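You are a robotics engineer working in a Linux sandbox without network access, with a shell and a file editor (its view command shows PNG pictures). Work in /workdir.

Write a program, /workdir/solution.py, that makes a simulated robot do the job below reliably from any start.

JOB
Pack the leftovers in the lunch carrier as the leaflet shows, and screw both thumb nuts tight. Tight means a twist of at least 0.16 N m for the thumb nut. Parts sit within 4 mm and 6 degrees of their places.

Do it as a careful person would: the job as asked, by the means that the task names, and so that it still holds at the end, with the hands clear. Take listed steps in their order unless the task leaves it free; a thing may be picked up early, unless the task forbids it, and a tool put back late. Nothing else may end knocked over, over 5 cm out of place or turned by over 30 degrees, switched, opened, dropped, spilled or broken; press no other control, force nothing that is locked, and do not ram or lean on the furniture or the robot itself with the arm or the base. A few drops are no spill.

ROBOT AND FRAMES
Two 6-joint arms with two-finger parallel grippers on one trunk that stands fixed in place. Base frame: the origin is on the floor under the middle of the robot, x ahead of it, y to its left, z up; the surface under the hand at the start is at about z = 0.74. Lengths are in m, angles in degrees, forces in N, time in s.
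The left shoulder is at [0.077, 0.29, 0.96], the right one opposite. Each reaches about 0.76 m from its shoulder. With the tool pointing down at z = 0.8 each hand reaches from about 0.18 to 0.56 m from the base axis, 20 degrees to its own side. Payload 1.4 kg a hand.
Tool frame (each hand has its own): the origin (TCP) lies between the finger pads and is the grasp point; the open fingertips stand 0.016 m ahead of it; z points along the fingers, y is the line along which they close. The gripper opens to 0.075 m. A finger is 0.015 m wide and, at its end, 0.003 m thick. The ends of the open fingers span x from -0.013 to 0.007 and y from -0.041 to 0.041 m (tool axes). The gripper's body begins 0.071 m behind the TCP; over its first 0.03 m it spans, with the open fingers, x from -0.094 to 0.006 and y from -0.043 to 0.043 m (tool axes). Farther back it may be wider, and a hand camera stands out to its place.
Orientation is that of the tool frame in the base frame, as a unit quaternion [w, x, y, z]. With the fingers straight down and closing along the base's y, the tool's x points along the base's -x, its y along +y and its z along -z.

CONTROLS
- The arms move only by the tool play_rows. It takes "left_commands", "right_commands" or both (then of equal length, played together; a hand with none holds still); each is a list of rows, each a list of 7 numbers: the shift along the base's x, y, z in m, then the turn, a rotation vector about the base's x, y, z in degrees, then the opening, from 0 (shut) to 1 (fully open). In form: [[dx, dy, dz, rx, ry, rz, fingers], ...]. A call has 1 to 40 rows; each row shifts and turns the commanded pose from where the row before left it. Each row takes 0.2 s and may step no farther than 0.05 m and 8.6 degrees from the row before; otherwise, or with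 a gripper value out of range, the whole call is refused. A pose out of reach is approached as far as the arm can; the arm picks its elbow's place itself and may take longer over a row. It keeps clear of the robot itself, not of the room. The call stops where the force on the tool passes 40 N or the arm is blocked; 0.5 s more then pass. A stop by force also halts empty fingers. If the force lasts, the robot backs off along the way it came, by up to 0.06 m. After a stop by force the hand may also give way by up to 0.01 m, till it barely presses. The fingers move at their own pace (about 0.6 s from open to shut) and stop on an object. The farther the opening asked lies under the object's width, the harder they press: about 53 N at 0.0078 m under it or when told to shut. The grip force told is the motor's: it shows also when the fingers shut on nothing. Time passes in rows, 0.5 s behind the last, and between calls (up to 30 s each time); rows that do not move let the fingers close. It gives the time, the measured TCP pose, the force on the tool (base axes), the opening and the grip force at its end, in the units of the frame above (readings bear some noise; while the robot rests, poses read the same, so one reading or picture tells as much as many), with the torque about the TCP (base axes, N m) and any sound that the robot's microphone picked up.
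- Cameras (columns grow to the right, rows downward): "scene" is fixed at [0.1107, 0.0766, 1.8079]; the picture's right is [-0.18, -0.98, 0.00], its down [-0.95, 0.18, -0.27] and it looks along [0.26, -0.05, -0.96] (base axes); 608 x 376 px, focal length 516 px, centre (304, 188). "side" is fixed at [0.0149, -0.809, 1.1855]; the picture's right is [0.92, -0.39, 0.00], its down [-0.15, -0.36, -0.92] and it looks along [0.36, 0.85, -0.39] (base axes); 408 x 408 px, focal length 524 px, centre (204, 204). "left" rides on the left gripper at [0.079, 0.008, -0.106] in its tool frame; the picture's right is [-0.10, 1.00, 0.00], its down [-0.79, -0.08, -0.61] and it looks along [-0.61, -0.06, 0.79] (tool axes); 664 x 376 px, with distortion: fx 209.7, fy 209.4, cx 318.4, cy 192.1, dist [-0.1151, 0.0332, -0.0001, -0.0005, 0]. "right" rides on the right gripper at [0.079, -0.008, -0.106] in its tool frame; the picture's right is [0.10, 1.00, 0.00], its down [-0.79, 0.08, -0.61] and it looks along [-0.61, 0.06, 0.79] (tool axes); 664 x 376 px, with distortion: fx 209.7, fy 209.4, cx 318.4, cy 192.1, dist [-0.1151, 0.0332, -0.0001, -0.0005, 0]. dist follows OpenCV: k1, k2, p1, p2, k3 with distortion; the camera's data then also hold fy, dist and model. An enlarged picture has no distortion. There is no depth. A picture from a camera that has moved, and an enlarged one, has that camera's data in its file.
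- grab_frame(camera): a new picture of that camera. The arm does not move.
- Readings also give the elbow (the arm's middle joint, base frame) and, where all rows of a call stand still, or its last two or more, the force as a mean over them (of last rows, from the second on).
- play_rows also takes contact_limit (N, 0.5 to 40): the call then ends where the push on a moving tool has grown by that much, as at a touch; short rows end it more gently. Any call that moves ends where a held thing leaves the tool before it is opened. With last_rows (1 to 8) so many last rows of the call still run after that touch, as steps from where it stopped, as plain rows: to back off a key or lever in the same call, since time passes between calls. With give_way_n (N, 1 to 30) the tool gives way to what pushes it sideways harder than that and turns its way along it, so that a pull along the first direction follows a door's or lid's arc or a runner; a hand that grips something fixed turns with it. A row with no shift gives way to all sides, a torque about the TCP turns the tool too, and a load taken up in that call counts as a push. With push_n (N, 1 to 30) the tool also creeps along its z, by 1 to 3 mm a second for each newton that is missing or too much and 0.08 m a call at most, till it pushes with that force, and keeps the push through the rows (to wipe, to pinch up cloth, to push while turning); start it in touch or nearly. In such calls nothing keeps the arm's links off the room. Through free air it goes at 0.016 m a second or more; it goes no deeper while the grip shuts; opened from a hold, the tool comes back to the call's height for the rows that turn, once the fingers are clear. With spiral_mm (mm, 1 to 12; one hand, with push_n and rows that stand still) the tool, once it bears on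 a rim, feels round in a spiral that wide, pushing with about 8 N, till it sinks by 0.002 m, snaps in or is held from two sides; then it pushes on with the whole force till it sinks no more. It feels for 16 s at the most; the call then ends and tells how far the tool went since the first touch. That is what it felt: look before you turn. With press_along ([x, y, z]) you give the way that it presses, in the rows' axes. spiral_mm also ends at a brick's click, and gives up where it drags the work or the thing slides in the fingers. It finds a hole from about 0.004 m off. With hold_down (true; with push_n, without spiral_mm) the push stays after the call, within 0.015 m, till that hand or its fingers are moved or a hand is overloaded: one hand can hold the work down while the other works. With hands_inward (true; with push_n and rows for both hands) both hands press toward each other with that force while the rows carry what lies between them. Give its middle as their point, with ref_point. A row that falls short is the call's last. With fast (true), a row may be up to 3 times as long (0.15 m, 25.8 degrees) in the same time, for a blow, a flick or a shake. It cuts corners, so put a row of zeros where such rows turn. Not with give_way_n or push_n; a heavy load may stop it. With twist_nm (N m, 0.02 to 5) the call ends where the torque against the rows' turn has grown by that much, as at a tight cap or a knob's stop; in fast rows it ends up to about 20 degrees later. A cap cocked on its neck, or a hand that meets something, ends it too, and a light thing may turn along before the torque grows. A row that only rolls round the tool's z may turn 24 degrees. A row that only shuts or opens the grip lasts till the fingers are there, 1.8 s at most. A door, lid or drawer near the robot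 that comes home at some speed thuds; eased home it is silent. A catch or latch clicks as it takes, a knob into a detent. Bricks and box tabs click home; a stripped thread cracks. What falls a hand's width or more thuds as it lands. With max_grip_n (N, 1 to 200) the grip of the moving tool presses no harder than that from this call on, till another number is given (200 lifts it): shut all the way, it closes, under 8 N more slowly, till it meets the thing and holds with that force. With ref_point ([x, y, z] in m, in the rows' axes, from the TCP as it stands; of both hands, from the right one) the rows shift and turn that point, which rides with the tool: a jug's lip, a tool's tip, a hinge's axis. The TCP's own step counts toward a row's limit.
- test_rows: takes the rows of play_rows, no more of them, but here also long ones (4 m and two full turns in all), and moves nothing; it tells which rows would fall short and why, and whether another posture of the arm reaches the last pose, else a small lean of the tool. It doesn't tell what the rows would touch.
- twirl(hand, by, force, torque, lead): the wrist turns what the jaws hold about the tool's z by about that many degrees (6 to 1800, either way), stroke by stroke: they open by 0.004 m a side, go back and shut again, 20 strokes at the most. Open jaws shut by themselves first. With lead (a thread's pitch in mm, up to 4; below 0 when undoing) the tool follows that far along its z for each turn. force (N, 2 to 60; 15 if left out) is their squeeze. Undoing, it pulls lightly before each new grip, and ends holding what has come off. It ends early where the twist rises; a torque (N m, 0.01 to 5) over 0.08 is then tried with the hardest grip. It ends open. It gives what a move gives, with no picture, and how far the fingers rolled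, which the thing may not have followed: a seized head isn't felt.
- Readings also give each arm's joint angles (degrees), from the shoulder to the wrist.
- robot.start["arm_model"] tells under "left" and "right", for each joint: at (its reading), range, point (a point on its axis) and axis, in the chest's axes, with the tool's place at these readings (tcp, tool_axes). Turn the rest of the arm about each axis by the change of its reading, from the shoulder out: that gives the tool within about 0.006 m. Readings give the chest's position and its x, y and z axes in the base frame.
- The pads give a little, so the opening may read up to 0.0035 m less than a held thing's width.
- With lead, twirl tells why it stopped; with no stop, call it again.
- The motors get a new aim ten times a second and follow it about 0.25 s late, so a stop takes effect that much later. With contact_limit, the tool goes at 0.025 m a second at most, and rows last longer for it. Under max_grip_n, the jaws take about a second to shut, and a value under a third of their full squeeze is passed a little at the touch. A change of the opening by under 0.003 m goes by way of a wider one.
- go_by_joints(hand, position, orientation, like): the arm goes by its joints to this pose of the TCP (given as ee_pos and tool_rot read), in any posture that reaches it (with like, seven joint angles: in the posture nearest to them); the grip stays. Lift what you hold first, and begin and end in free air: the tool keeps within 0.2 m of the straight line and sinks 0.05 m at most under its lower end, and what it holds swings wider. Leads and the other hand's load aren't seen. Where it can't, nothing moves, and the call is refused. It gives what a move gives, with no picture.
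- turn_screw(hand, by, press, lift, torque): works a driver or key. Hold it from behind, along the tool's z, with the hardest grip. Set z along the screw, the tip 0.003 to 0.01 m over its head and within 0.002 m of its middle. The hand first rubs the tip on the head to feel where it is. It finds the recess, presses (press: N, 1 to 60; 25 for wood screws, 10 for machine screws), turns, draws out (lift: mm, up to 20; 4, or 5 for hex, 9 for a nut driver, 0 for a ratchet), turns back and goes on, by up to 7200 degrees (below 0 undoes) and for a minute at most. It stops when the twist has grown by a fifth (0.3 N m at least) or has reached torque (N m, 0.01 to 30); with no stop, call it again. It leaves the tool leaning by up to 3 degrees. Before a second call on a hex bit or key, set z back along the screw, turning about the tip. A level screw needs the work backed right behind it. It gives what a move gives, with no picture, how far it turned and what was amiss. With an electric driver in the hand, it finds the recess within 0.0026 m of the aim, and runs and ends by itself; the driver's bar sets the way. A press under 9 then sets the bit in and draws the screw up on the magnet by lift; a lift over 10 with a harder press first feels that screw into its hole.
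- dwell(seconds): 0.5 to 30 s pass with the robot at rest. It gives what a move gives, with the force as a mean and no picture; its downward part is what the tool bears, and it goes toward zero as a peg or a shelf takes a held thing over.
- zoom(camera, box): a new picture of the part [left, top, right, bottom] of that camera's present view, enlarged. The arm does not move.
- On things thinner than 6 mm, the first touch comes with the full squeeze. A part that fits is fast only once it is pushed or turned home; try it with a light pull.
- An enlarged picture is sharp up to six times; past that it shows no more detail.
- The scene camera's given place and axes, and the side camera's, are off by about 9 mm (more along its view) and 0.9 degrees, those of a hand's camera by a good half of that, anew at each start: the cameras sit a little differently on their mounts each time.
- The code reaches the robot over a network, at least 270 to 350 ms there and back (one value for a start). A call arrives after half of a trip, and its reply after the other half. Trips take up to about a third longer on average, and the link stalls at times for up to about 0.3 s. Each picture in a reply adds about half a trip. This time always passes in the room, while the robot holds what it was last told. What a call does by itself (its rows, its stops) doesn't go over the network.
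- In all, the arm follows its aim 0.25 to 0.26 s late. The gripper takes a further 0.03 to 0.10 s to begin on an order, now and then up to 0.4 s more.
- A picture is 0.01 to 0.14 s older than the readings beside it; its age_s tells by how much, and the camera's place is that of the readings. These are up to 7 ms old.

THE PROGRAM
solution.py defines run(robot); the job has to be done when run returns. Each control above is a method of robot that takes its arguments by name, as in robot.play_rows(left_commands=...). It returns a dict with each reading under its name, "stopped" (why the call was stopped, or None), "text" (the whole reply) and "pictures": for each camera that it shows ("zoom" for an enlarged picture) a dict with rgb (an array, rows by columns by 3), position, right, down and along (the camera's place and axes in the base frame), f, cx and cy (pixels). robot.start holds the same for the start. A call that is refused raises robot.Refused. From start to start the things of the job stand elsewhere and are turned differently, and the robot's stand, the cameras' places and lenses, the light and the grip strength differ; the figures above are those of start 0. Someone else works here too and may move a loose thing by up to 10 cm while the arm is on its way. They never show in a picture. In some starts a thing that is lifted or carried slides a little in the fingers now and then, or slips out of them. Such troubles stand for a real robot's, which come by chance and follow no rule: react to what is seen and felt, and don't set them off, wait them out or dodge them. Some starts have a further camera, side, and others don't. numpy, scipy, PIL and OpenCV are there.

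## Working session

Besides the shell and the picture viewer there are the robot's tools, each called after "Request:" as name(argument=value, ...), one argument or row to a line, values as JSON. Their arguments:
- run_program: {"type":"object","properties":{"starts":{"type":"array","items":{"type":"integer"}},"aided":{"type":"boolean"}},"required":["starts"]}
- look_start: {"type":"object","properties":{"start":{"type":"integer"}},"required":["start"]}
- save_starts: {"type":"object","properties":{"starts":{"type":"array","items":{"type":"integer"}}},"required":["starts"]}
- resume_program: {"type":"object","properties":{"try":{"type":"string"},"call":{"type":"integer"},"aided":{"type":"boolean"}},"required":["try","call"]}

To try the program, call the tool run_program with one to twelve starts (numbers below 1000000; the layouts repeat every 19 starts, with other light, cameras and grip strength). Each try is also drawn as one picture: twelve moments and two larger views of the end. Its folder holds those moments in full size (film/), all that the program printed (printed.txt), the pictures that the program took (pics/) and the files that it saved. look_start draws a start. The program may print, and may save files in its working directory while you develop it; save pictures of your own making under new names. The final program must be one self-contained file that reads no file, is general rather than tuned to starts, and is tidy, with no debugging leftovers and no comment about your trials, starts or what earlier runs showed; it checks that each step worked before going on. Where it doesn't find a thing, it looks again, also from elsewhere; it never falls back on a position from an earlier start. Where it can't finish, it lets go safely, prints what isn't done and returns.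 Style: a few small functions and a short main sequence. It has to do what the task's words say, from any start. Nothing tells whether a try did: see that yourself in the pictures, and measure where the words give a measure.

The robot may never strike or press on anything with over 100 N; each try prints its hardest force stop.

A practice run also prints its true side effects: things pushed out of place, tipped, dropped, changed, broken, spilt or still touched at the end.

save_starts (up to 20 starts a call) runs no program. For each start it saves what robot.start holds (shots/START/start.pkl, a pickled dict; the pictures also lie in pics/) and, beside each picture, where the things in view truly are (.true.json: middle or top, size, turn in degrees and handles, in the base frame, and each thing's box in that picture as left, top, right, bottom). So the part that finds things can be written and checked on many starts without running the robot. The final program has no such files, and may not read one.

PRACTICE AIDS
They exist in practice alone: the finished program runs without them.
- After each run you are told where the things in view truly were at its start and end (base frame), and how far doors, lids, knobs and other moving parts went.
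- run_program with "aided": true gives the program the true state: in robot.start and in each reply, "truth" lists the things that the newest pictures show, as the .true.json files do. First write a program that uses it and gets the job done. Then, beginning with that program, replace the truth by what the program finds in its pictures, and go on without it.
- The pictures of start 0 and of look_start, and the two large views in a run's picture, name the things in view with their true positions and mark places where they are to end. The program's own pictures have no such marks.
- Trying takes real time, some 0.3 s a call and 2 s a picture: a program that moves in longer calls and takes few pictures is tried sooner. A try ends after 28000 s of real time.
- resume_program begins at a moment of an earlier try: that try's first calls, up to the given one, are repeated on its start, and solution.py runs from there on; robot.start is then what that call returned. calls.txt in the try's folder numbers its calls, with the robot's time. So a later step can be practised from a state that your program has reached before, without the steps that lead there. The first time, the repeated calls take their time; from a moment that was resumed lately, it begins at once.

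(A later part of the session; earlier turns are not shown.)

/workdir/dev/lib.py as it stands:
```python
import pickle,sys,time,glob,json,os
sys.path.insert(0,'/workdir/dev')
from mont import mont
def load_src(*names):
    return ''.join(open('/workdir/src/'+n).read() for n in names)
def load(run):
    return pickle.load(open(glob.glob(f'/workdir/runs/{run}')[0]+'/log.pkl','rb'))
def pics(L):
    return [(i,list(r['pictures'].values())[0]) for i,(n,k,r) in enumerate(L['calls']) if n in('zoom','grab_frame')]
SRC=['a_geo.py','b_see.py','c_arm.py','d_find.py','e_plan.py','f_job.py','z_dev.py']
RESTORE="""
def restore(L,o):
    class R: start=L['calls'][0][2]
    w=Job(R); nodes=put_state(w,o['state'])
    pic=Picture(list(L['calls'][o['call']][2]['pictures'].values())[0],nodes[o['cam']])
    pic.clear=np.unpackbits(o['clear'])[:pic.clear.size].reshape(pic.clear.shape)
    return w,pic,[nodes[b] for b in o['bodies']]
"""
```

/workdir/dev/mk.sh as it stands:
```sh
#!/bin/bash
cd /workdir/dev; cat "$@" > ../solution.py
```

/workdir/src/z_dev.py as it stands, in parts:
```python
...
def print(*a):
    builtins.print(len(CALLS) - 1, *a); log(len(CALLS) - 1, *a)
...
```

View /workdir/runs/015_start3/film.png

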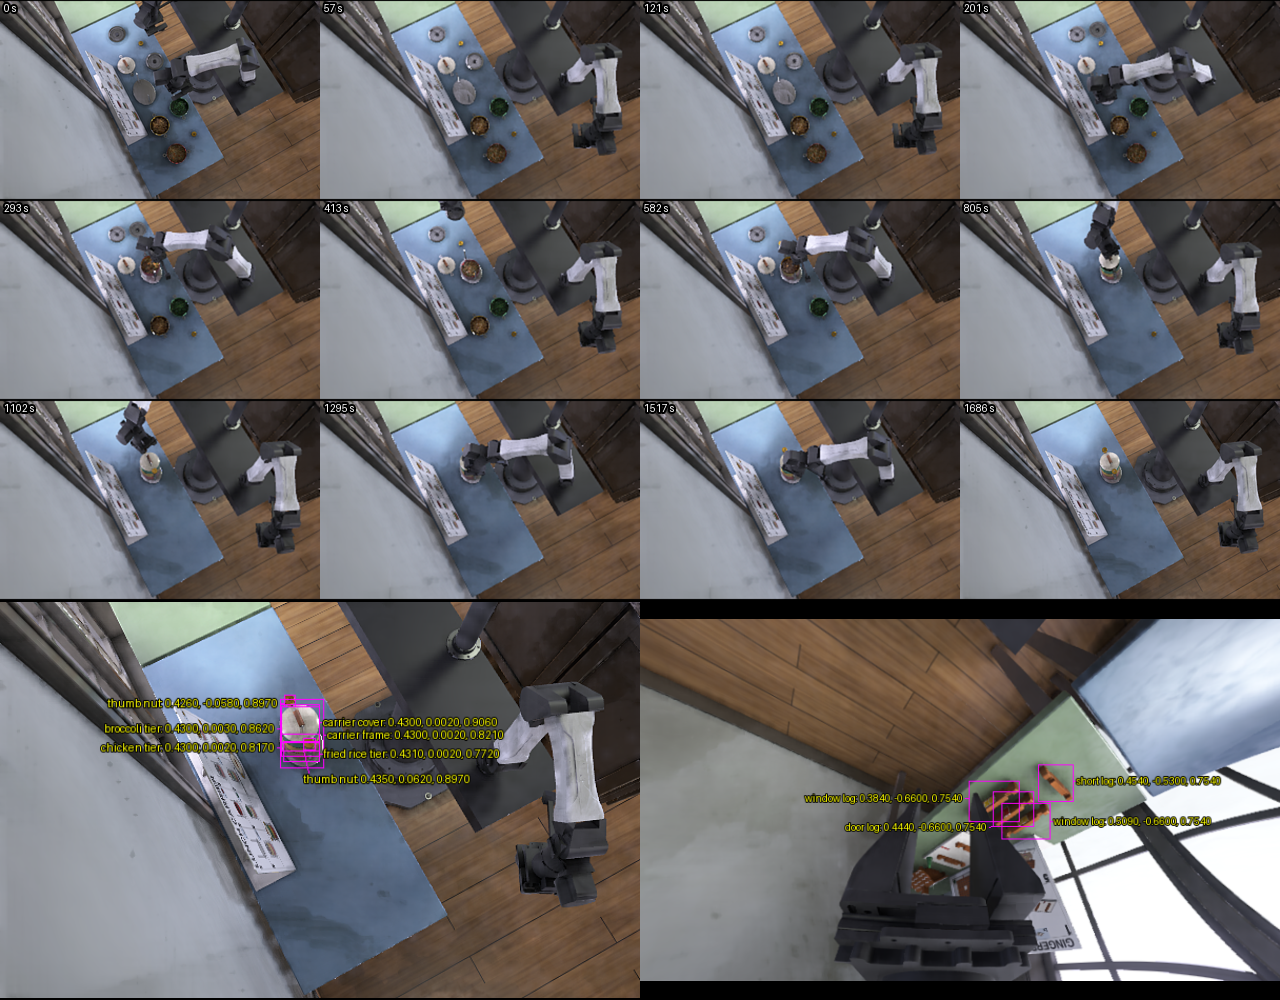

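```bash
cd /workdir/runs; for s in 9 14; do echo == $s; sed -n '/running down/,$p' 015_start$s/notes.txt | awk '/##|screw|STOP|hard/{print substr($0,1,100); next} /play/{p=$0; next} /^[0-9]+ c/{ for(i=1;i<=NF;i++) if($i=="Tz") printf "%s(%s) ", $(i+1), $(i+4); next} /fwd/{for(i=1;i<=NF;i++) if($i=="Tz") printf "f%s ", $(i+1)}' ; echo; done
```

```text
== 9
## 353 running down
screw right 30
f0.11 f0.14 f0.09 f0.12 f0.11 f0.12 f0.13 f0.10 f0.14 f0.14 f0.11 f0.05 f0.14 f0.10 f0.12 f0.04 f0.13 f0.09 ## 405 tightening
screw left 30
f0.03 f0.12 f0.03 f0.07 f0.09 f0.10 f0.08 f0.11 f0.09 f0.10 f0.08 f0.04 f0.11 f0.09 f0.10 f0.04 f0.09 f0.08 f0.06 f0.11 f0.09 f0.08 f0.06 f0.05 f0.14 471 fwd  10.0  1.4  1.0 hd -16.2 w 23.6 Tz 0.02 | 0.889 10 fr [0.46, -0.006] -94 cov 1 STOP
477 hard  3.2  1.6  2.1 hd -3.3 w 24.0 Tz -0.04 | 0.889 11 fr [0.46, -0.006] -94 cov 1 
0.11(10) 0.16(9) 0.12(8) 0.12(7) 0.12(7) 0.08(7) 0.18(7) 0.18(6) 0.28(5) 0.23(4) 0.24(2) 0.17(1) 0.19(-1) 0.14(-2) 0.20(-3) 0.17(-5) 0.20(-6) 0.14(-8) 0.23(-9) 0.25(-11) 0.21(-12) 0.23(-14) 0.23(-15) 0.31(-17) 0.18(-18) 0.19(-19) 0.16(-21) 0.18(-22) 0.16(-23) ## 508 tightening
screw right 30
f0.13 f0.13 f0.13 f0.15 f0.17 529 fwd  -0.4  1.3 -0.4 hd 73.8 w 23.6 Tz -0.07 | 0.889 97 fr [0.46, -0.006] -95 cov 0 STOP
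534 hard  0.1  0.6 -0.9 hd 100.6 w 25.0 Tz 0.00 | 0.889 97 fr [0.46, -0.006] -95 cov 0 
0.11(96) 0.10(94) 0.20(93) 0.13(91) 0.12(90) 0.09(89) 0.10(87) 0.11(86) 0.11(84) 0.14(83) 0.17(81) 0.09(79) 0.10(78) 0.24(77) 0.09(75) 0.12(74) 0.16(72) 0.15(71) 0.10(69) 0.16(68) 0.09(66) 0.17(65) 0.11(63) 0.15(62) 0.13(60) 0.12(59) 0.14(58) 0.17(56) 0.17(54) 
== 14
## 233 running down
screw right 30
f0.12 f0.14 f0.10 f0.14 f0.12 f0.04 f0.13 f0.08 f0.12 f0.09 f0.09 f0.06 f0.13 f0.13 f0.09 f0.13 f0.16 f0.07 f0.12 f0.13 ## 289 tightening
screw left 30
f0.02 f0.06 f0.07 f0.08 f0.14 f0.07 f0.02 f0.09 f0.07 f0.08 f0.09 f0.05 f0.10 f0.10 f0.07 f0.10 f0.04 f0.06 f0.13 f0.08 f0.11 f0.10 f0.08 f0.12 353 fwd   1.2  0.7  0.6 hd -66.8 w 23.7 Tz -0.07 | 0.889 -134 fr [0.464, -0.011] -91 cov 1 STOP
359 hard -0.2  0.3 -0.6 hd 0.1 w 24.6 Tz -0.01 | 0.889 -134 fr [0.464, -0.011] -91 cov 1 
0.18(-135) 0.16(-136) 0.21(-138) 0.21(-139) 0.17(-141) 0.17(-142) 0.22(-143) 0.15(-145) 0.16(-146) 0.18(-147) 0.17(-149) 0.29(-150) 0.17(-152) 0.18(-153) 0.18(-154) 0.14(-155) 0.13(-156) 0.25(-158) 0.18(-160) 0.17(-161) 0.26(-162) 0.18(-164) 0.14(-165) 0.28(-167) 0.19(-168) 0.21(-169) 0.15(-171) 0.15(-172) 0.20(-173) ## 390 tightening
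screw right 30
f0.12 f0.13 f0.14 406 fwd  -0.3  1.4  1.0 hd 72.1 w 23.7 Tz -0.03 | 0.889 95 fr [0.464, -0.011] -91 cov 0 STOP
412 hard  0.1  0.4  0.7 hd 89.9 w 24.7 Tz 0.04 | 0.889 95 fr [0.464, -0.011] -91 cov 0 
0.13(94) 0.08(92) 0.10(91) 0.10(90) 0.16(88) 0.08(87) 0.05(85) 0.11(84) 0.11(83) 0.12(82) 0.07(80) 0.11(79) 0.10(77) 0.10(76) 0.17(75) 0.16(74) 0.21(72) 0.23(71) 0.10(70) 0.18(69) 0.12(67) 0.11(66) 0.11(65) 0.01(65) 0.15(65) 0.12(64) 0.07(63) 0.14(62) 0.08(62) 
```

```bash
cd /workdir/runs; for s in 0 13; do echo == $s; sed -n '/putting on a nut/,$p' 015_start$s/notes.txt | grep -v "align" | head -14 | cut -c1-140; done;  for s in 2 12; do echo == $s; sed -n '/putting on a nut/,$p' 015_start$s/notes.txt | grep -v "align" | head -16 | cut -c1-140; done
```

```text
== 0
## 233 putting on a nut
pack nut left [-0.002 -0.003  0.02 ] 20
243  656s at grip   err  -0.4   0.4   0.0 r -0.1  0.0  0.0 m 84 85 | z 0.740 t 0 xy [-92  55] y -174 est 0.7400 t 0.0 w 38.2
246  660s lifted    err   0.3   0.3  -0.9 r -0.3  0.1  0.0 m 82 | z 0.761 t 1 xy [-94  57] y -175 est 0.7606 t 0.8 w 24.4
263  708s lower     err   1.3   2.0  -1.4 r  0.1 -0.1  0.0 m 87 67 | z 0.895 t 0 xy [ 0 60] y 48 est 0.8938 t 0.2 w 24.4
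267  716s released  err  -0.5   0.5  -0.6 r  0.1  0.8  0.0 m 84 70 | z 0.895 t 0 xy [ 0 60] y 48 est 0.8946 t 0.7 w 38.3
## 267 putting on a nut
pack nut right [-0.004  0.001  0.02 ] 20
  ! 275 play_rows None [('right hand out of reach, approached as far as the arm can', "row 2 (row 2: the arm would meet the robot's body; sh
275  744s at grip   err  -4.8   0.7 -19.8 r  0.2 -0.4 -0.3 m 87 88 | z 0.740 t 0 xy [-149   17] y -41 est 0.7400 t 0.0 w 38.0
276 Trouble: the fingers missed the nut
pack nut right [-0.004  0.001  0.02 ] 20
  ! 291 play_rows None [('right hand out of reach, approached as far as the arm can', "row 3 (row 3: the arm would meet the robot's body; sh
291  786s at grip   err  -6.2   2.1 -17.5 r -0.9 -0.1  0.1 m 0 88 87 | z 0.740 t 0 xy [-149   17] y -41 est 0.7400 t 0.0 w 38.0
== 13
## 194 putting on a nut
pack nut right [-0.004  0.001  0.02 ] 20
  ! 201 play_rows None [('right hand out of reach, approached as far as the arm can', "row 2 (row 2: the arm would meet the robot's body; sh
201  542s at grip   err  -6.6  -2.2 -19.8 r  0.0  0.3 -0.1 m 87 86 | z 0.740 t 0 xy [-159  -22] y 101 est 0.7400 t 0.0 w 37.8
202 Trouble: the fingers missed the nut
pack nut right [-0.004  0.001  0.02 ] 20
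  ! 216 play_rows None [('right hand out of reach, approached as far as the arm can', "row 2 (row 2: the arm would meet the robot's body; sh
216  579s at grip   err  -6.7  -0.6 -19.9 r  0.2 -0.4 -0.0 m 87 86 86 | z 0.740 t 0 xy [-159  -22] y 101 est 0.7400 t 0.0 w 37.9
217 Trouble: the fingers missed the nut
pack nut right [-0.004  0.001  0.02 ] 20
  ! 234 play_rows None [('right hand out of reach, approached as far as the arm can', "row 2 (row 2: the arm would meet the robot's body; sh
234  627s at grip   err  -7.7   0.1 -21.1 r -0.3 -0.2 -0.0 m 87 87 86 | z 0.740 t 0 xy [-159  -22] y 101 est 0.7400 t 0.0 w 37.9
235 Trouble: the fingers missed the nut
pack nut right [-0.004  0.001  0.02 ] 20
== 2
## 203 putting on a nut
pack nut left [-0.003  0.002  0.02 ] 20
211  561s at grip   err  -0.6   1.7  -1.3 r -0.2 -0.1 -0.2 m 84 84 | z 0.740 t 0 xy [ 92 316] y 74 est 0.7400 t 0.0 w 38.1
214  565s lifted    err   0.4  -0.7  -1.4 r -0.4  1.2 -0.3 m 85 | z 0.757 t 1 xy [ 88 317] y 75 est 0.7580 t 2.2 w 24.0
222  582s lower     err  -0.3  -0.4  -1.2 r  0.0  0.5 -0.0 m 82 69 | z 0.895 t 0 xy [ 0 60] y 33 est 0.8940 t 0.5 w 23.9
226  590s released  err  -0.5  -0.0  -0.9 r  0.4  0.0 -0.1 m 82 69 | z 0.895 t 0 xy [ 0 60] y 34 est 0.8943 t 0.4 w 37.3
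## 226 putting on a nut
pack nut left [-0.002 -0.006  0.018] 40
232  612s at grip   err  -0.5  -0.3   0.8 r -0.1 -0.1 -0.2 m 82 82 | z 0.740 t 0 xy [-93 324] y 114 est 0.7400 t 0.0 w 37.3
235  616s lifted    err  -0.0  -0.7   0.5 r -0.4  0.0 -0.1 m 86 | z 0.764 t 1 xy [-96 324] y 114 est 0.7649 t 0.5 w 24.9
248 Trouble: the nut is not where it was
256  677s released  err   0.6   0.2  -0.0 r -0.2  0.1  0.0 m 0 85 83 | z 0.740 t 0 xy [-86 321] y 112 est 0.7400 t 0.2 w 37.4
pack nut left [-0.002 -0.006  0.018] 40
267  706s at grip   err   0.4  -0.3  -0.0 r  0.0 -0.0  0.0 m 87 83 83 | z 0.740 t 0 xy [-86 321] y 112 est 0.7400 t 0.0 w 37.4
270  710s lifted    err  -0.0  -0.6   0.3 r -0.0  0.0 -0.0 m 86 | z 0.764 t 1 xy [-88 321] y 112 est 0.7641 t 0.7 w 24.8
280 Trouble: the nut is not where it was
== 12
## 243 putting on a nut
pack nut left [0.001 0.004 0.02 ] 20
252  668s at grip   err   0.4   1.3  -0.2 r -0.3 -0.1  0.2 m 84 81 | z 0.740 t 0 xy [-100  114] y -65 est 0.7400 t 0.0 w 38.2
255  672s lifted    err  -0.5  -0.3  -0.9 r  0.1  1.2  0.0 m 85 | z 0.764 t 0 xy [-102  115] y -65 est 0.7642 t 1.4 w 24.9
263  689s lower     err   2.3  -1.0   4.7 r -0.8 -0.9  0.1 m 86 67 | z 0.902 t 2 xy [ -2 -57] y -53 est 0.9018 t 1.4 w 24.9
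271  709s lower     err   1.8  -1.1   4.5 r -0.7 -0.7  0.4 m 86 68 | z 0.903 t 2 xy [ -3 -57] y -52 est 0.9017 t 1.2 w 24.8
279  730s lower     err   4.0  -2.4   4.5 r -1.1 -1.1  0.4 m 86 68 | z 0.902 t 2 xy [  0 -56] y -52 est 0.9017 t 1.7 w 24.8
285  744s lower     err  -1.1  -2.4  -3.3 r  0.2  0.1  0.3 m 83 67 | z 0.895 t 0 xy [ -5 -60] y -52 est 0.8938 t 0.2 w 24.8
289  751s released  err  -0.8  -0.8  -0.9 r  0.9 -0.3 -0.1 m 86 72 | z 0.895 t 0 xy [ -5 -60] y -52 est 0.8963 t 0.6 w 37.8
## 289 putting on a nut
pack nut right [-0.002 -0.006  0.018] 40
293 Trouble: the nut is not where it was
pack nut right [-0.003 -0.006  0.018] 40
304  805s at grip   err   1.2   0.9  -0.1 r -0.0  0.0  0.3 m 0 81 77 | z 0.740 t 0 xy [ 139 -210] y 144 est 0.7400 t 0.0 w 38.3
307  808s lifted    err   0.9   1.2   1.3 r -0.0 -0.0  0.2 m 84 | z 0.757 t 2 xy [ 132 -211] y 143 est 0.7580 t 1.6 w 24.9
325 Trouble: the nut is not where it was
```

```bash
cd /workdir/runs; grep -h "^  !" 015_start*/notes.txt | cut -c1-420 | awk '{k=$0; gsub(/[0-9.-]+/,"",k); if(!(k in s)){s[k]=1; print}}' | head -20; echo; sed -n '/^235 /,/^256 /p' 015_start2/notes.txt | cut -c1-200;  sed -n '/^307 /,/^333 /p' 015_start12/notes.txt | cut -c1-200
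```

```text
  ! 275 play_rows None [('right hand out of reach, approached as far as the arm can', "row 2 (row 2: the arm would meet the robot's body; short by 0.004 m and 1.0 degrees)")]
  ! 30 play_rows stopped in row 6 (right hand): the held thing left the tool; the commanded pose is now the measured one []
  ! 109 play_rows stopped in row 11 (left hand): the force on the tool passed its limit at 40 N (the readings are from after the stop); the commanded pose is now the measured one []
  ! 112 play_rows None [('left hand out of reach, approached as far as the arm can', 'row 23 (row 23: joint 4 at its end (1 is at the shoulder); short by 0.007 m and 2.0 degrees)')]
  ! 137 play_rows None [('left hand out of reach, approached as far as the arm can', "row 5 (row 5: the arm would meet the robot's body; short by 0.007 m and 1.0 degrees)")]
  ! 141 play_rows None [('left hand out of reach, approached as far as the arm can', "row 14 (row 14: the arm can't take that pose from this posture; short by 0.007 m and 1.0 degrees)")]

235  616s lifted    err  -0.0  -0.7   0.5 r -0.4  0.0 -0.1 m 86 | z 0.764 t 1 xy [-96 324] y 114 est 0.7649 t 0.5 w 24.9
241  636s align     err  -0.9   0.7  -1.7 r -0.4  0.4  0.5 m 82 69 | z 0.917 t 1 xy [  2 -61] y -50 est 0.9165 t 0.6 w 24.9
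246  650s align     err  -0.5   0.7  -0.9 r -0.1  0.1  0.2 m 81 66 | z 0.910 t 1 xy [  2 -61] y -51 est 0.9093 t 0.1 w 24.8
248 Trouble: the nut is not where it was
256  677s released  err   0.6   0.2  -0.0 r -0.2  0.1  0.0 m 0 85 83 | z 0.740 t 0 xy [-86 321] y 112 est 0.7400 t 0.2 w 37.4
307  808s lifted    err   0.9   1.2   1.3 r -0.0 -0.0  0.2 m 84 | z 0.757 t 2 xy [ 132 -211] y 143 est 0.7580 t 1.6 w 24.9
313  824s align     err   0.4  -0.2  -2.5 r  0.1 -0.0 -0.2 m 81 68 | z 0.916 t 0 xy [ 4 61] y 170 est 0.9170 t 0.2 w 24.9
318  838s align     err   1.3  -0.4   2.6 r  0.4 -0.4 -0.1 m 80 68 | z 0.913 t 0 xy [ 6 61] y 169 est 0.9140 t 0.2 w 24.9
323  852s align     err   0.6   0.3  -0.7 r  0.1 -0.0  0.0 m 80 68 | z 0.910 t 1 xy [ 5 62] y 169 est 0.9107 t 0.3 w 24.9
325 Trouble: the nut is not where it was
333  874s released  err   0.9   0.2   0.4 r -0.1  0.8  0.0 m 0 80 78 | z 0.740 t 0 xy [ 142 -209] y 143 est 0.7404 t 0.8 w 37.7
```

```bash
cd /workdir/dev; cat ov.py | head -30; cat tt.py; python3 ov.py 015_start2 2 0.7 246 248; python3 tt.py 015_start2 "thumb nut" left 240 250 | cut -c1-200;  python3 tt.py 015_start2 "carrier frame" left 244 249 | cut -c1-200
```

```text
from lib import *
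import cv2,numpy as np
# usage: ov.py run cols scale call...
L=load(sys.argv[1]); cols=int(sys.argv[2]); k=float(sys.argv[3]); ims=[]
for c in map(int,sys.argv[4:]):
    c=max(i for i,_ in pics(L) if i<=c)
    p=list(L['calls'][c][2]['pictures'].values())[0]; O=[o for o in L['obs'] if o['call']==c]
    im=p['rgb'][:,:,::-1].copy()
    if O:
        cl=np.unpackbits(O[-1]['clear'])[:im.shape[0]*im.shape[1]].reshape(im.shape[:2]); im[cl==0]=(im[cl==0]*[1,1,1]+[25,0,0]).clip(0,255)
    im=cv2.resize(im,None,fx=k,fy=k,interpolation=cv2.INTER_CUBIC)
    for o in O:
        if 'b' in os.environ.get('SHOW',''):
            for u in o['before'][::2]: cv2.circle(im,tuple(np.round(((u+.5)*k-.5)*16).astype(int)),10,(0,255,255),-1,cv2.LINE_AA,4)
        for u in o['after']: cv2.circle(im,tuple(np.round(((u+.5)*k-.5)*16).astype(int)),12,(255,0,255),-1,cv2.LINE_AA,4)
    cv2.putText(im,'%d '%c+' '.join('%s %.2f'%((o['kinds'][0] or 'fing')[:3],o['match']) for o in O),(4,16),0,.55,(255,255,255),1,cv2.LINE_AA); ims.append(im)
mont(ims,cols,'/workdir/tmp/a.png')
from lib import *
exec(load_src('a_geo.py'))
# usage: tt.py run name hand first last : truth of a thing per call
L=load(sys.argv[1]); name=sys.argv[2]; h=sys.argv[3]
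for i in range(int(sys.argv[4]),int(sys.argv[5])+1):
    n,k,r=L['calls'][i]; s=''
    if h+'_tool_rot' in r:
        q=r[h+'_tool_rot']; T=pose(r[h+'_ee_pos'],Rotation.from_quat([*q[1:],q[0]]).as_rotvec()); s='tcp %s hd %.1f w %.1f'%(np.round(T[:3,3]*1000,1),np.degrees(np.arctan2(-T[0,1],T[1,1])),r[h+'_width']*1000)
    print(i,n[:4],len(k.get(h+'_commands',[])),s,[(t['centre'],t['yaw'],t['tilt'],t['foot_top_z']) for t in r.get('truth',[]) if name in t['name']])
240 play 12 tcp [477.5 -16.1 935.5] hd -92.0 w 24.9 [([0.47, 0.097, 0.903], 34.0, 0, [0.895, 0.911]), ([0.472, -0.024, 0.925], -50.0, 1, [0.917, 0.933])]
241 zoom 0  [([0.47, 0.097, 0.903], 34.0, 0, [0.895, 0.911]), ([0.472, -0.024, 0.925], -50.0, 1, [0.917, 0.933])]
242 play 12 tcp [476.4 -15.9 932.3] hd -92.8 w 24.9 [([0.47, 0.097, 0.903], 34.0, 0, [0.895, 0.911]), ([0.471, -0.023, 0.922], -51.0, 1, [0.913, 0.93])]
243 play 12 tcp [477.6 -13.7 928.9] hd -92.2 w 24.8 [([0.47, 0.097, 0.903], 34.0, 0, [0.895, 0.911]), ([0.472, -0.022, 0.919], -50.0, 1, [0.91, 0.927])]
244 play 12 tcp [476.  -16.4 928.2] hd -92.5 w 24.8 [([0.47, 0.097, 0.903], 34.0, 0, [0.895, 0.911]), ([0.471, -0.024, 0.918], -51.0, 1, [0.909, 0.926])]
245 play 12 tcp [477.2 -16.1 928.3] hd -92.4 w 24.8 [([0.47, 0.097, 0.903], 34.0, 0, [0.895, 0.911]), ([0.472, -0.024, 0.918], -51.0, 1, [0.91, 0.926])]
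246 zoom 0  [([0.47, 0.097, 0.903], 34.0, 0, [0.895, 0.911]), ([0.472, -0.024, 0.918], -51.0, 1, [0.91, 0.926])]
247 play 15 tcp [475.5 -16.6 913.2] hd -92.5 w 24.8 [([0.469, 0.097, 0.903], 34.0, 0, [0.895, 0.911]), ([0.471, -0.023, 0.903], -51.0, 0, [0.895, 0.911])]
248 zoom 0  [([0.469, 0.097, 0.903], 34.0, 0, [0.895, 0.911]), ([0.471, -0.023, 0.903], -51.0, 0, [0.895, 0.911])]
249 play 3 tcp [475.5 -17.4 961.9] hd -92.9 w 24.8 [([0.469, 0.098, 0.903], 30.0, 0, [0.895, 0.911]), ([0.471, -0.025, 0.951], -52.0, 2, [0.942, 0.96])]
250 play 34 tcp [372.3 348.6 957.9] hd 71.1 w 24.8 [([0.469, 0.098, 0.903], 30.0, 0, [0.895, 0.911]), ([0.377, 0.355, 0.952], 111.0, 2, [0.943, 0.961])]
244 play 12 tcp [476.  -16.4 928.2] hd -92.5 w 24.8 [([0.47, 0.037, 0.821], -89.0, 0, [0.74, 0.903])]
245 play 12 tcp [477.2 -16.1 928.3] hd -92.4 w 24.8 [([0.47, 0.037, 0.821], -89.0, 0, [0.74, 0.903])]
246 zoom 0  [([0.47, 0.037, 0.821], -89.0, 0, [0.74, 0.903])]
247 play 15 tcp [475.5 -16.6 913.2] hd -92.5 w 24.8 [([0.47, 0.037, 0.821], -89.0, 0, [0.74, 0.903])]
248 zoom 0  [([0.47, 0.037, 0.821], -89.0, 0, [0.74, 0.903])]
249 play 3 tcp [475.5 -17.4 961.9] hd -92.9 w 24.8 [([0.466, 0.039, 0.821], -93.0, 0, [0.74, 0.903])]
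```

View /workdir/tmp/a.png

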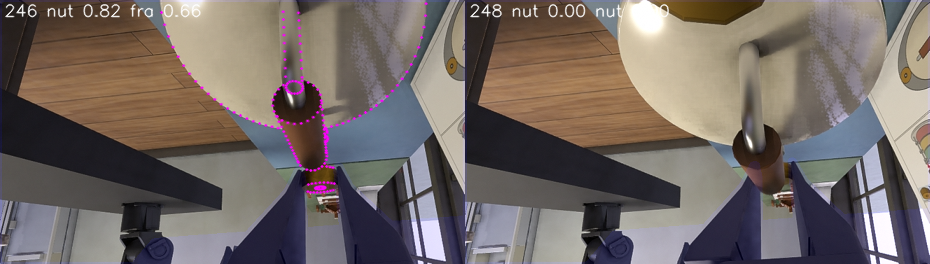

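```bash
cd /workdir/dev; sed -n '/packing the yellow/,/^139/p' ../runs/015_start4/notes.txt | cut -c1-150; python3 tt.py 015_start4 "chicken" left 100 113 | cut -c1-150; python3 ov.py 015_start4 3 0.7 102 104 106 108 139 179
```

```text
## 90 packing the yellow tier
pack yellow tier left [0.003 0.047 0.045] 10
 98  269s at grip   err   0.9  -0.5   0.9 r  0.2  0.0  0.0 m 84 81 | z 0.740 t 0 xy [ 16 175] y -86 est 0.7400 t 0.0 w 22.4
101  272s lifted    err  -1.9   0.1   1.0 r -0.9  0.2 -2.2 m 78 | z 0.762 t 0 xy [ 12 174] y -88 est 0.7626 t 0.3 w 4.3
108  295s align     err -41.7 -46.4  15.8 r -10.0  9.0 -0.8 m 60 61 | z 0.914 t 13 xy [ 42 -38] y -95 est 0.9340 t 13.5 w 3.5
108 Trouble: the left arm does not reach
  ! 109 play_rows stopped in row 11 (left hand): the force on the tool passed its limit at 40 N (the readings are from after the stop); the commanded 
  ! 112 play_rows None [('left hand out of reach, approached as far as the arm can', 'row 23 (row 23: joint 4 at its end (1 is at the shoulder); short
  ! 117 play_rows None [('left hand out of reach, approached as far as the arm can', 'row 4 (row 4: joint 4 at its end (1 is at the shoulder); short b
  ! 120 play_rows None [('left hand out of reach, approached as far as the arm can', 'row 3 (row 3: joint 4 at its end (1 is at the shoulder); short b
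  ! 123 play_rows None [('left hand out of reach, approached as far as the arm can', 'row 21 (row 21: joint 4 at its end (1 is at the shoulder); short
  ! 129 play_rows None [('left hand out of reach, approached as far as the arm can', 'row 10 (row 10: joint 4 at its end (1 is at the shoulder); short
pack yellow tier left [0.007 0.047 0.042] 40
  ! 134 play_rows None [('left hand out of reach, approached as far as the arm can', 'row 18 (row 18: joint 4 at its end (1 is at the shoulder); short
  ! 137 play_rows None [('left hand out of reach, approached as far as the arm can', "row 5 (row 5: the arm would meet the robot's body; short by 0.00
  ! 138 play_rows None [('left hand out of reach, approached as far as the arm can', "row 1 (row 1: the arm would meet the robot's body; short by 0.01
139 Trouble: the yellow tier is not where it was
222 Not done: packing the yellow tier the yellow tier is not where it was
100 play 5 tcp [428.1 164.2 807.6] hd -85.0 w 4.3 [([0.476, 0.164, 0.784], -88.0, 0, [0.762, 0.806])]
101 zoom 0  [([0.476, 0.164, 0.784], -88.0, 0, [0.762, 0.806])]
102 play 7 tcp [428.9 163.9 960.6] hd -85.0 w 4.3 [([0.477, 0.163, 0.937], -88.0, 0, [0.915, 0.96])]
103 play 8 tcp [402.2   4.5 974.8] hd -86.4 w 4.3 [([0.451, 0.003, 0.951], -90.0, 1, [0.928, 0.975])]
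104 play 13 tcp [442.6 -33.1 974.2] hd -86.0 w 4.3 [([0.492, -0.036, 0.954], -90.0, 10, [0.919, 0.989])]
105 play 15 tcp [454.4 -42.9 969.5] hd -86.1 w 4.3 [([0.503, -0.044, 0.949], -91.0, 12, [0.911, 0.987])]
106 play 19 tcp [444.  -31.8 973.7] hd -86.2 w 3.5 [([0.493, -0.035, 0.952], -95.0, 10, [0.917, 0.987])]
107 play 18 tcp [456.9 -44.8 973.8] hd -86.0 w 3.5 [([0.506, -0.048, 0.954], -95.0, 13, [0.914, 0.994])]
108 zoom 0  [([0.506, -0.048, 0.954], -95.0, 13, [0.914, 0.994])]
109 play 12 tcp [496.3  34.9 877.4] hd -82.2 w 3.5 [([0.537, 0.031, 0.846], -89.0, 13, [0.807, 0.885])]
110 play 2 tcp [504.8  41.2 877.4] hd -82.5 w 21.9 [([0.518, 0.044, 0.79], -75.0, 58, [0.709, 0.871])]
111 play 8 tcp [440.7  91.7 958.8] hd -83.0 w 21.9 [([0.518, 0.044, 0.79], -75.0, 58, [0.709, 0.872])]
112 play 30 tcp [210.7 449.4 989.1] hd 25.9 w 21.9 [([0.518, 0.044, 0.79], -75.0, 58, [0.709, 0.872])]
113 play 3 tcp [210.7 449.4 989.1] hd 25.9 w 21.9 [([0.518, 0.044, 0.79], -75.0, 58, [0.709, 0.872])]
```

View /workdir/tmp/a.png

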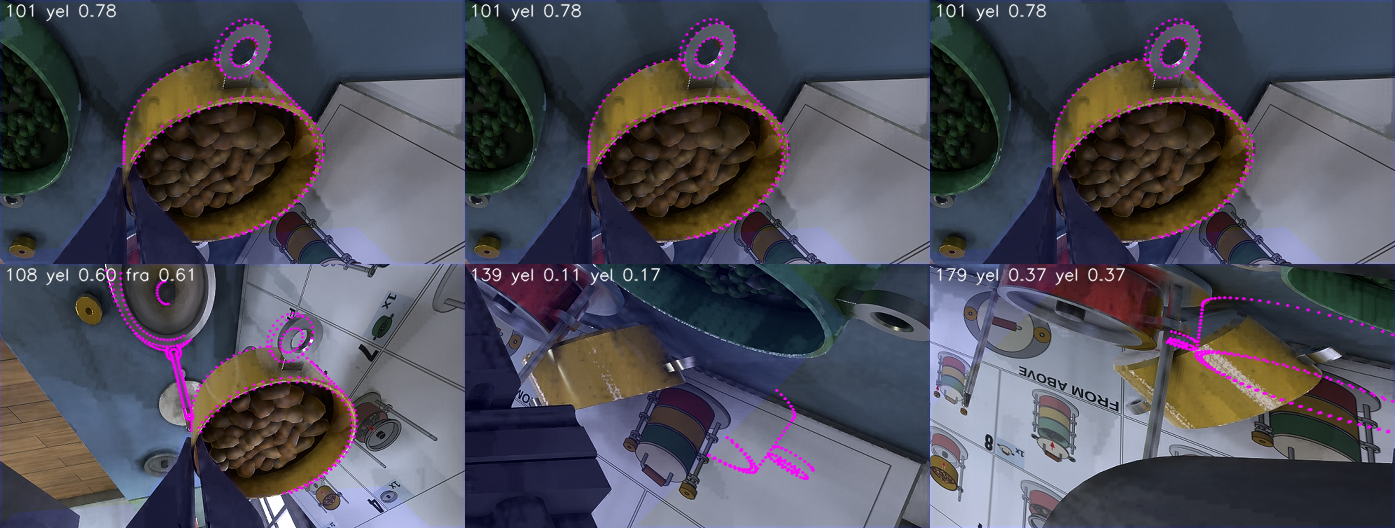

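```bash
cd /workdir/dev; python3 tt.py 015_start3 "inner lid" right 27 32 | cut -c1-190;  python3 tt.py 015_start3 "inner lid" right 112 117 | cut -c1-190;  python3 tt.py 015_start3 "inner lid" right 139 143 | cut -c1-190; python3 tt.py 015_start9 "nut" right 288 294 | cut -c1-190; python3 - <<'E'
from lib import *
for run,c in (('015_start3',30),('015_start3',115),('015_start9',292)):
    L=load(run); print(L['calls'][c][2]['text'][:260].replace('\n',' | '), [ (k,v) for k,v in L['calls'][c][2].items() if 'sound' in k or 'heard' in k])
E
```

```text
27 play 2 tcp [382.6 -34.2 760.9] hd -16.9 w 16.5 [([0.386, -0.035, 0.747], -93.0, 0, [0.74, 0.754]), ([0.497, -0.272, 0.747], 105.0, 0, [0.74, 0.754])]
28 play 5 tcp [381.1 -36.3 781.6] hd -16.9 w 16.5 [([0.384, -0.037, 0.767], -93.0, 1, [0.759, 0.775]), ([0.497, -0.272, 0.747], 105.0, 0, [0.74, 0.754])]
29 zoom 0  [([0.384, -0.037, 0.767], -93.0, 1, [0.759, 0.775]), ([0.497, -0.272, 0.747], 105.0, 0, [0.74, 0.754])]
30 play 6 tcp [383.1 -35.9 935.3] hd -16.9 w 0.3 [([0.387, -0.039, 0.747], -98.0, 0, [0.74, 0.754]), ([0.497, -0.272, 0.747], 105.0, 0, [0.74, 0.754])]
31 play 2 tcp [382.9 -35.7 935.4] hd -16.9 w 18.0 [([0.387, -0.039, 0.747], -98.0, 0, [0.74, 0.754]), ([0.497, -0.272, 0.747], 105.0, 0, [0.74, 0.754])]
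32 play 3 tcp [383.8 -36.5 975. ] hd -17.0 w 18.0 [([0.387, -0.039, 0.747], -98.0, 0, [0.74, 0.754]), ([0.497, -0.272, 0.747], 105.0, 0, [0.74, 0.754])]
112 play 2 tcp [ 380.4 -242.4  759.7] hd -16.0 w 16.4 [([0.384, -0.244, 0.747], -98.0, 0, [0.74, 0.754]), ([0.497, -0.272, 0.747], 105.0, 0, [0.74, 0.754])]
113 play 5 tcp [ 379.3 -242.2  785.8] hd -15.9 w 0.1 [([0.38, -0.246, 0.747], -94.0, 0, [0.74, 0.754]), ([0.497, -0.272, 0.747], 105.0, 0, [0.74, 0.754])]
114 zoom 0  [([0.38, -0.246, 0.747], -94.0, 0, [0.74, 0.754]), ([0.497, -0.272, 0.747], 105.0, 0, [0.74, 0.754])]
115 play 6 tcp [ 379.3 -242.5  786.8] hd -15.9 w 0.1 [([0.38, -0.246, 0.747], -94.0, 0, [0.74, 0.754]), ([0.497, -0.272, 0.747], 105.0, 0, [0.74, 0.754])]
116 play 2 tcp [ 379.3 -242.6  786.8] hd -15.9 w 17.8 [([0.38, -0.246, 0.747], -94.0, 0, [0.74, 0.754]), ([0.497, -0.272, 0.747], 105.0, 0, [0.74, 0.754])]
117 play 7 tcp [ 378.3 -240.3  962.3] hd -15.8 w 17.8 [([0.38, -0.246, 0.747], -94.0, 0, [0.74, 0.754]), ([0.497, -0.272, 0.747], 105.0, 0, [0.74, 0.754])]
139 play 12 tcp [427.9   1.5 823.5] hd -4.3 w 16.3 [([0.431, 0.002, 0.809], -83.0, 0, [0.802, 0.816]), ([0.497, -0.272, 0.747], 105.0, 0, [0.74, 0.754])]
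140 zoom 0  [([0.431, 0.002, 0.809], -83.0, 0, [0.802, 0.816]), ([0.497, -0.272, 0.747], 105.0, 0, [0.74, 0.754])]
141 play 16 tcp [428.3   3.  802.2] hd -4.0 w 16.3 [([0.432, 0.003, 0.789], -82.0, 0, [0.782, 0.796]), ([0.497, -0.272, 0.747], 105.0, 0, [0.74, 0.754])]
142 zoom 0  [([0.432, 0.003, 0.789], -82.0, 0, [0.782, 0.796]), ([0.497, -0.272, 0.747], 105.0, 0, [0.74, 0.754])]
143 play 5 tcp [4.274e+02 7.000e-01 9.343e+02] hd -4.0 w 16.3 [([0.431, 0.003, 0.92], -82.0, 0, [0.913, 0.927]), ([0.497, -0.272, 0.747], 105.0, 0, [0.74, 0.754])]
288 play 15 tcp [348.2 -12.7 758.7] hd -14.4 w 38.0 [([0.382, 0.058, 0.748], 176.0, 0, [0.74, 0.756]), ([0.355, -0.012, 0.748], 10.0, 0, [0.74, 0.756])]
289 play 2 tcp [347.7 -13.1 758.6] hd -14.4 w 23.3 [([0.382, 0.058, 0.748], 176.0, 0, [0.74, 0.756]), ([0.355, -0.013, 0.748], 8.0, 1, [0.74, 0.756])]
290 play 5 tcp [344.6 -17.3 780.7] hd -14.3 w 23.3 [([0.382, 0.058, 0.748], 176.0, 0, [0.74, 0.756]), ([0.351, -0.018, 0.77], 8.0, 2, [0.761, 0.779])]
291 zoom 0  [([0.382, 0.058, 0.748], 176.0, 0, [0.74, 0.756]), ([0.351, -0.018, 0.77], 8.0, 2, [0.761, 0.779])]
292 play 6 tcp [345.5 -19.  946.7] hd -14.4 w 0.0 [([0.382, 0.058, 0.748], 176.0, 0, [0.74, 0.756]), ([0.349, -0.013, 0.748], 13.0, 0, [0.74, 0.756])]
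293 play 2 tcp [345.7 -19.2 946.7] hd -14.4 w 18.1 [([0.382, 0.058, 0.748], 176.0, 0, [0.74, 0.756]), ([0.349, -0.013, 0.748], 13.0, 0, [0.74, 0.756])]
294 play 2 tcp [343.3 -21.4 962.1] hd -14.2 w 18.1 [([0.382, 0.058, 0.748], 176.0, 0, [0.74, 0.756]), ([0.349, -0.013, 0.748], 13.0, 0, [0.74, 0.756])]
time_s: 113.1 | left_ee_pos: [0.1554, 0.5388, 0.9758] | left_tool_rot: [0.087, -0.49, 0.866, 0.046] | left_wrist_force: [-0.1, 0.6, 0.2] | left_ft_torque: [-0.01, -0.02, 0.02] | left_width: 0.0749 | left_gripper_force: 0.1 | left_joint angles: [-68.0, -4.1, 0.0, 108.6, 64.4 []
time_s: 341.1 | left_ee_pos: [0.1546, 0.5333, 0.9746] | left_tool_rot: [0.088, -0.49, 0.866, 0.044] | left_wrist_force: [0.4, -1.3, -0.8] | left_ft_torque: [-0.02, -0.01, -0.02] | left_width: 0.0219 | left_gripper_force: 0.0 | left_joint angles: [-68.0, -5.2, 0.0, 109.9, 64 []
time_s: 752.5 | left_ee_pos: [0.1492, 0.5221, 0.9749] | left_tool_rot: [0.077, -0.474, 0.876, 0.04] | left_wrist_force: [-0.3, -0.2, -0.2] | left_ft_torque: [0.0, 0.0, 0.0] | left_width: 0.0215 | left_gripper_force: 0.1 | left_joint angles: [-67.6, -6.8, 0.0, 111.2, 65.7, 8 []
```

```bash
cd /workdir/runs; for s in 3 9 12; do grep -A1 "shift frame" 015_start$s/notes.txt | head -1;  sed -n '/shift frame/,/^pack/p' 015_start$s/notes.txt | sed -n 2,6p | cut -c1-150; done; grep -h "released\|lower" 015_start*/notes.txt | awk '{print $3}' | sort | uniq -c; for s in 0 2 3 4 9 12 13 14; do awk -v s=$s '/^pack/{if(n)printf "%s%d/%d ",k,a,n; k=substr($2,1,1); a=0;n=0} /align/{a++} /lower/{n++} END{printf "%s%d/%d\n",k,a,n}' 015_start$s/notes.txt; done
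```

```text
shift frame left [ 0.432 -0.01 ] 20
 62  210s at grip   err   2.2  -0.7   1.3 r -0.1  0.2  0.0 m 73 73 | z 0.740 t 0 xy [0.514, 0.09] y -90 est 0.7401 t 0.0 w 45.0
 65  214s lifted    err   0.5  -2.2   1.5 r -0.4 -0.4  0.4 m 79 | z 0.752 t 1 xy [0.512, 0.091] y -90 est 0.7570 t 1.0 w 6.1
 73  234s released  err   2.3   1.6   1.1 r -0.3  0.3 -2.6 m 81 73 | z 0.740 t 0 xy [0.43, 0.003] y -93 est 0.7411 t 0.5 w 44.7
pack red tier left [0.004 0.047 0.044] 20
shift frame left [ 0.469 -0.01 ] 20
 46  136s at grip   err  -0.2  -0.1  -2.7 r  0.1 -0.0  0.2 m 64 68 | z 0.740 t 0 xy [0.521, -0.01] y -87 est 0.7401 t 0.1 w 45.2
 49  141s lifted    err   0.6  -1.3  -0.2 r  0.1 -0.0  1.9 m 76 | z 0.768 t 1 xy [0.521, -0.009] y -86 est 0.7741 t 0.3 w 5.8
 57  160s released  err  -1.9  -1.2   0.6 r  0.3 -0.5 -4.9 m 71 64 | z 0.740 t 0 xy [0.459, -0.006] y -93 est 0.7406 t 0.6 w 44.6
pack red tier left [-0.004 -0.047  0.044] 20
shift frame left [0.402 0.05 ] 20
 27   84s at grip   err  -1.4   0.5  -2.4 r  0.2 -0.3  0.0 m 0 72 72 | z 0.740 t 0 xy [0.464, 0.09] y -90 est 0.7401 t 0.1 w 45.1
 30   88s lifted    err   1.0   1.3  -2.8 r  0.2 -0.4  0.4 m 81 | z 0.760 t 0 xy [0.466, 0.09] y -90 est 0.7649 t 0.3 w 5.9
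 39  111s released  err   1.2   1.2   1.4 r -0.2  0.6 -3.2 m 79 72 | z 0.740 t 0 xy [0.402, 0.052] y -94 est 0.7414 t 0.6 w 44.7
pack red tier left [-0.004 -0.047  0.044] 20
    103 lower
     65 released
r6/4 l4/2 y3/3 l5/1 g4/2 c2/1 n3/1 n0/0
r3/3 l2/1 y2/3 l3/1 g2/2 c4/3 n2/1 n4/1 n2/0
r3/3 l3/1 y3/3 l4/2 g2/2 c2/1 n3/1 n3/1
r4/3 l5/1 y0/0
r9/5 l7/2 y2/3 l2/1 g4/2 c3/1 n3/2 n2/1
r4/3 l3/1 y2/3 l3/1 g2/2 c3/1 n5/4 n4/0
r3/3 l4/1 y3/3 l3/1 g2/2 c2/1 n0/0
r3/3 l2/1 y2/3 l2/1 g3/2 c3/1 n3/1 n2/1
```

```bash
cd /workdir/dev; python3 tt.py 015_start12 "inner lid" right 146 150 | cut -c1-190;  python3 tt.py 015_start9 "rice" left 59 61 | cut -c1-190; python3 ov.py 015_start3 2 1 140 142; cp ../tmp/a.png ../tmp/b.png; python3 ov.py 015_start12 2 1 147 149; python3 - <<'E'
import cv2,numpy as np
a,b=cv2.imread('/workdir/tmp/b.png'),cv2.imread('/workdir/tmp/a.png')
w=min(a.shape[1],b.shape[1]); cv2.imwrite('/workdir/tmp/a.png',np.vstack([a[:,:w],b[:,:w]]))
E
```

```text
146 play 16 tcp [406.1  36.2 867.2] hd 88.8 w 16.3 [([0.404, 0.052, 0.788], -47.0, 0, [0.782, 0.795]), ([0.4, 0.053, 0.852], -153.0, 1, [0.844, 0.859])]
147 zoom 0  [([0.404, 0.052, 0.788], -47.0, 0, [0.782, 0.795]), ([0.4, 0.053, 0.852], -153.0, 1, [0.844, 0.859])]
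148 play 12 tcp [407.4  38.8 879.4] hd 88.9 w 16.3 [([0.404, 0.052, 0.788], -47.0, 0, [0.782, 0.795]), ([0.401, 0.056, 0.863], -153.0, 4, [0.853, 0.874])]
149 zoom 0  [([0.404, 0.052, 0.788], -47.0, 0, [0.782, 0.795]), ([0.401, 0.056, 0.863], -153.0, 4, [0.853, 0.874])]
150 play 4 tcp [403.1  31.7 941.3] hd 89.0 w 16.3 [([0.404, 0.052, 0.788], -47.0, 0, [0.782, 0.795]), ([0.395, 0.05, 0.924], -153.0, 4, [0.913, 0.935])]
59 play 9 tcp [500.8 317.1 960. ] hd -4.0 w 21.9 [([0.5, 0.369, 0.762], 180.0, 0, [0.74, 0.784])]
60 play 17 tcp [498.7 317.1 829.1] hd -4.1 w 21.9 [([0.563, 0.388, 0.762], 177.0, 0, [0.74, 0.784])]
61 zoom 0  [([0.563, 0.388, 0.762], 177.0, 0, [0.74, 0.784])]
```

View /workdir/tmp/a.png

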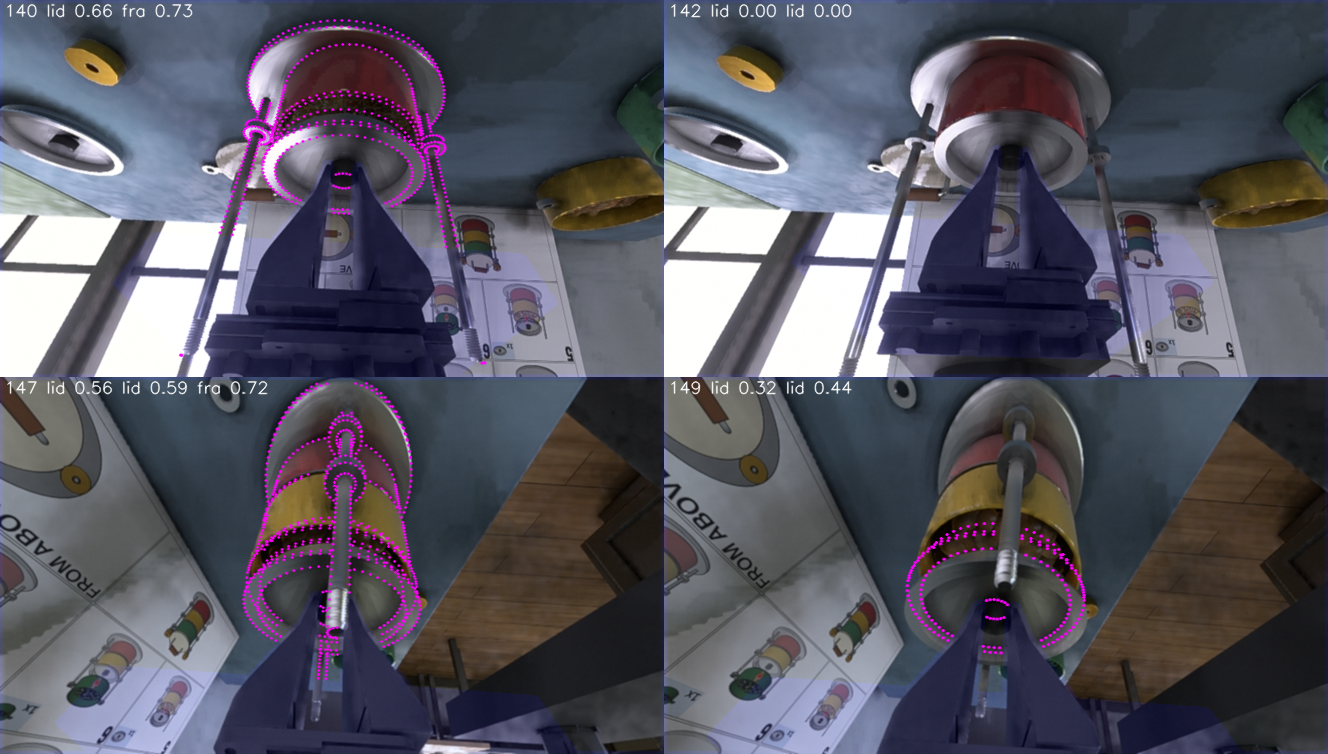

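```bash
cd /workdir/src; cat z_resume.py; cat mk.sh; grep -n "^##" ../runs/015_start14/notes.txt ../runs/015_start3/notes.txt | tail -8; grep "^390\|^391" ../runs/015_start14/calls.txt | cut -c1-150
```

```text
def resumed(robot, run, call):
    """dev: rebuilds the job as it was after a call of an earlier try"""
    L = pickle.load(open(f'/workdir/runs/{run}/log.pkl', 'rb'))
    now = robot.start; robot.start = L['calls'][0][2]; w = Job(robot); robot.start = now
    CALLS[0] = L['calls'][0]
    o = [o for o in L['obs'] if o['call'] <= call][-1]; st = o['state']; nodes = {}
    for a, q, wd in zip(w.arms, st['q'], st['width']):
        nodes.update({a.hand + '.base': a.links.parent, a.hand + '.tool': a.tool, a.hand + '.cam': a.camera}); a.links.q = q; a.width = wd
    nodes['scene'] = w.scene; nodes.update(enumerate(w.bodies))
    for k, (loc, par) in st['local'].items():
        nodes[k].local = loc
        if isinstance(k, int): nodes[k].parent = nodes.get(par)
    w.x = o['x'].copy(); w.P = st['P'].copy()
    for a in w.arms:
        def rp(r):
            q = r[a.hand + '_tool_rot']; return pose(r[a.hand + '_ee_pos'], Rotation.from_quat([*q[1:], q[0]]).as_rotvec())
        C = a.links.mount @ a.links.forward(Arm(World(), type('R', (), dict(start=L['calls'][0][2])), a.hand).command)[0]
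        for n, k, r in L['calls'][1:call + 1]:
            for row in k.get(a.hand + '_commands', []):
                C = pose(C[:3, 3] + row[:3], turn_of(pose(turn=np.array(row[3:6]) * DEG) @ C)); a.opening = row[6] * 0.075
            if r.get('stopped') and a.hand + '_commands' in k: C = rp(r)
        a.command = a.links.inverse(inv(a.links.mount) @ C, a.links.q)
        a.load = next((b for b in w.bodies if b.parent is a.tool), None)
    first = [o for o in L['obs'] if o['cam'] != 'scene'][0]['state']['local']
    w.first_place = first[6][0][:3, 3]
    return w
def short(r, hand):
    keys = [k for k in r if k not in ('text', 'truth', 'pictures', 'time_s', 'stopped') and not k.startswith(('left', 'right', 'chest'))]
    return ' '.join('%s=%s' % (k, r[k]) for k in keys) + ' F %s Tz %.2f g %.0f' % (np.round(r[hand + '_wrist_force']).astype(int), r[hand + '_ft_torque'][2], r[hand + '_gripper_force']) + (' STOP ' + r['stopped'] if r['stopped'] else '')
#!/bin/bash
cd /workdir/src; cat "$@" > ../solution.py; python3 -c "import ast;ast.parse(open('/workdir/solution.py').read())"
../runs/015_start3/notes.txt:59:## 213 packing the lid
../runs/015_start3/notes.txt:70:## 247 packing the green tier
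../runs/015_start3/notes.txt:79:## 275 packing the cover
../runs/015_start3/notes.txt:87:## 304 putting on a nut
../runs/015_start3/notes.txt:96:## 327 putting on a nut
../runs/015_start3/notes.txt:105:## 354 running down
../runs/015_start3/notes.txt:151:## 407 tightening
../runs/015_start3/notes.txt:240:## 507 tightening
390 1195.6 s play_rows
391 1197.4 s play_rows
```

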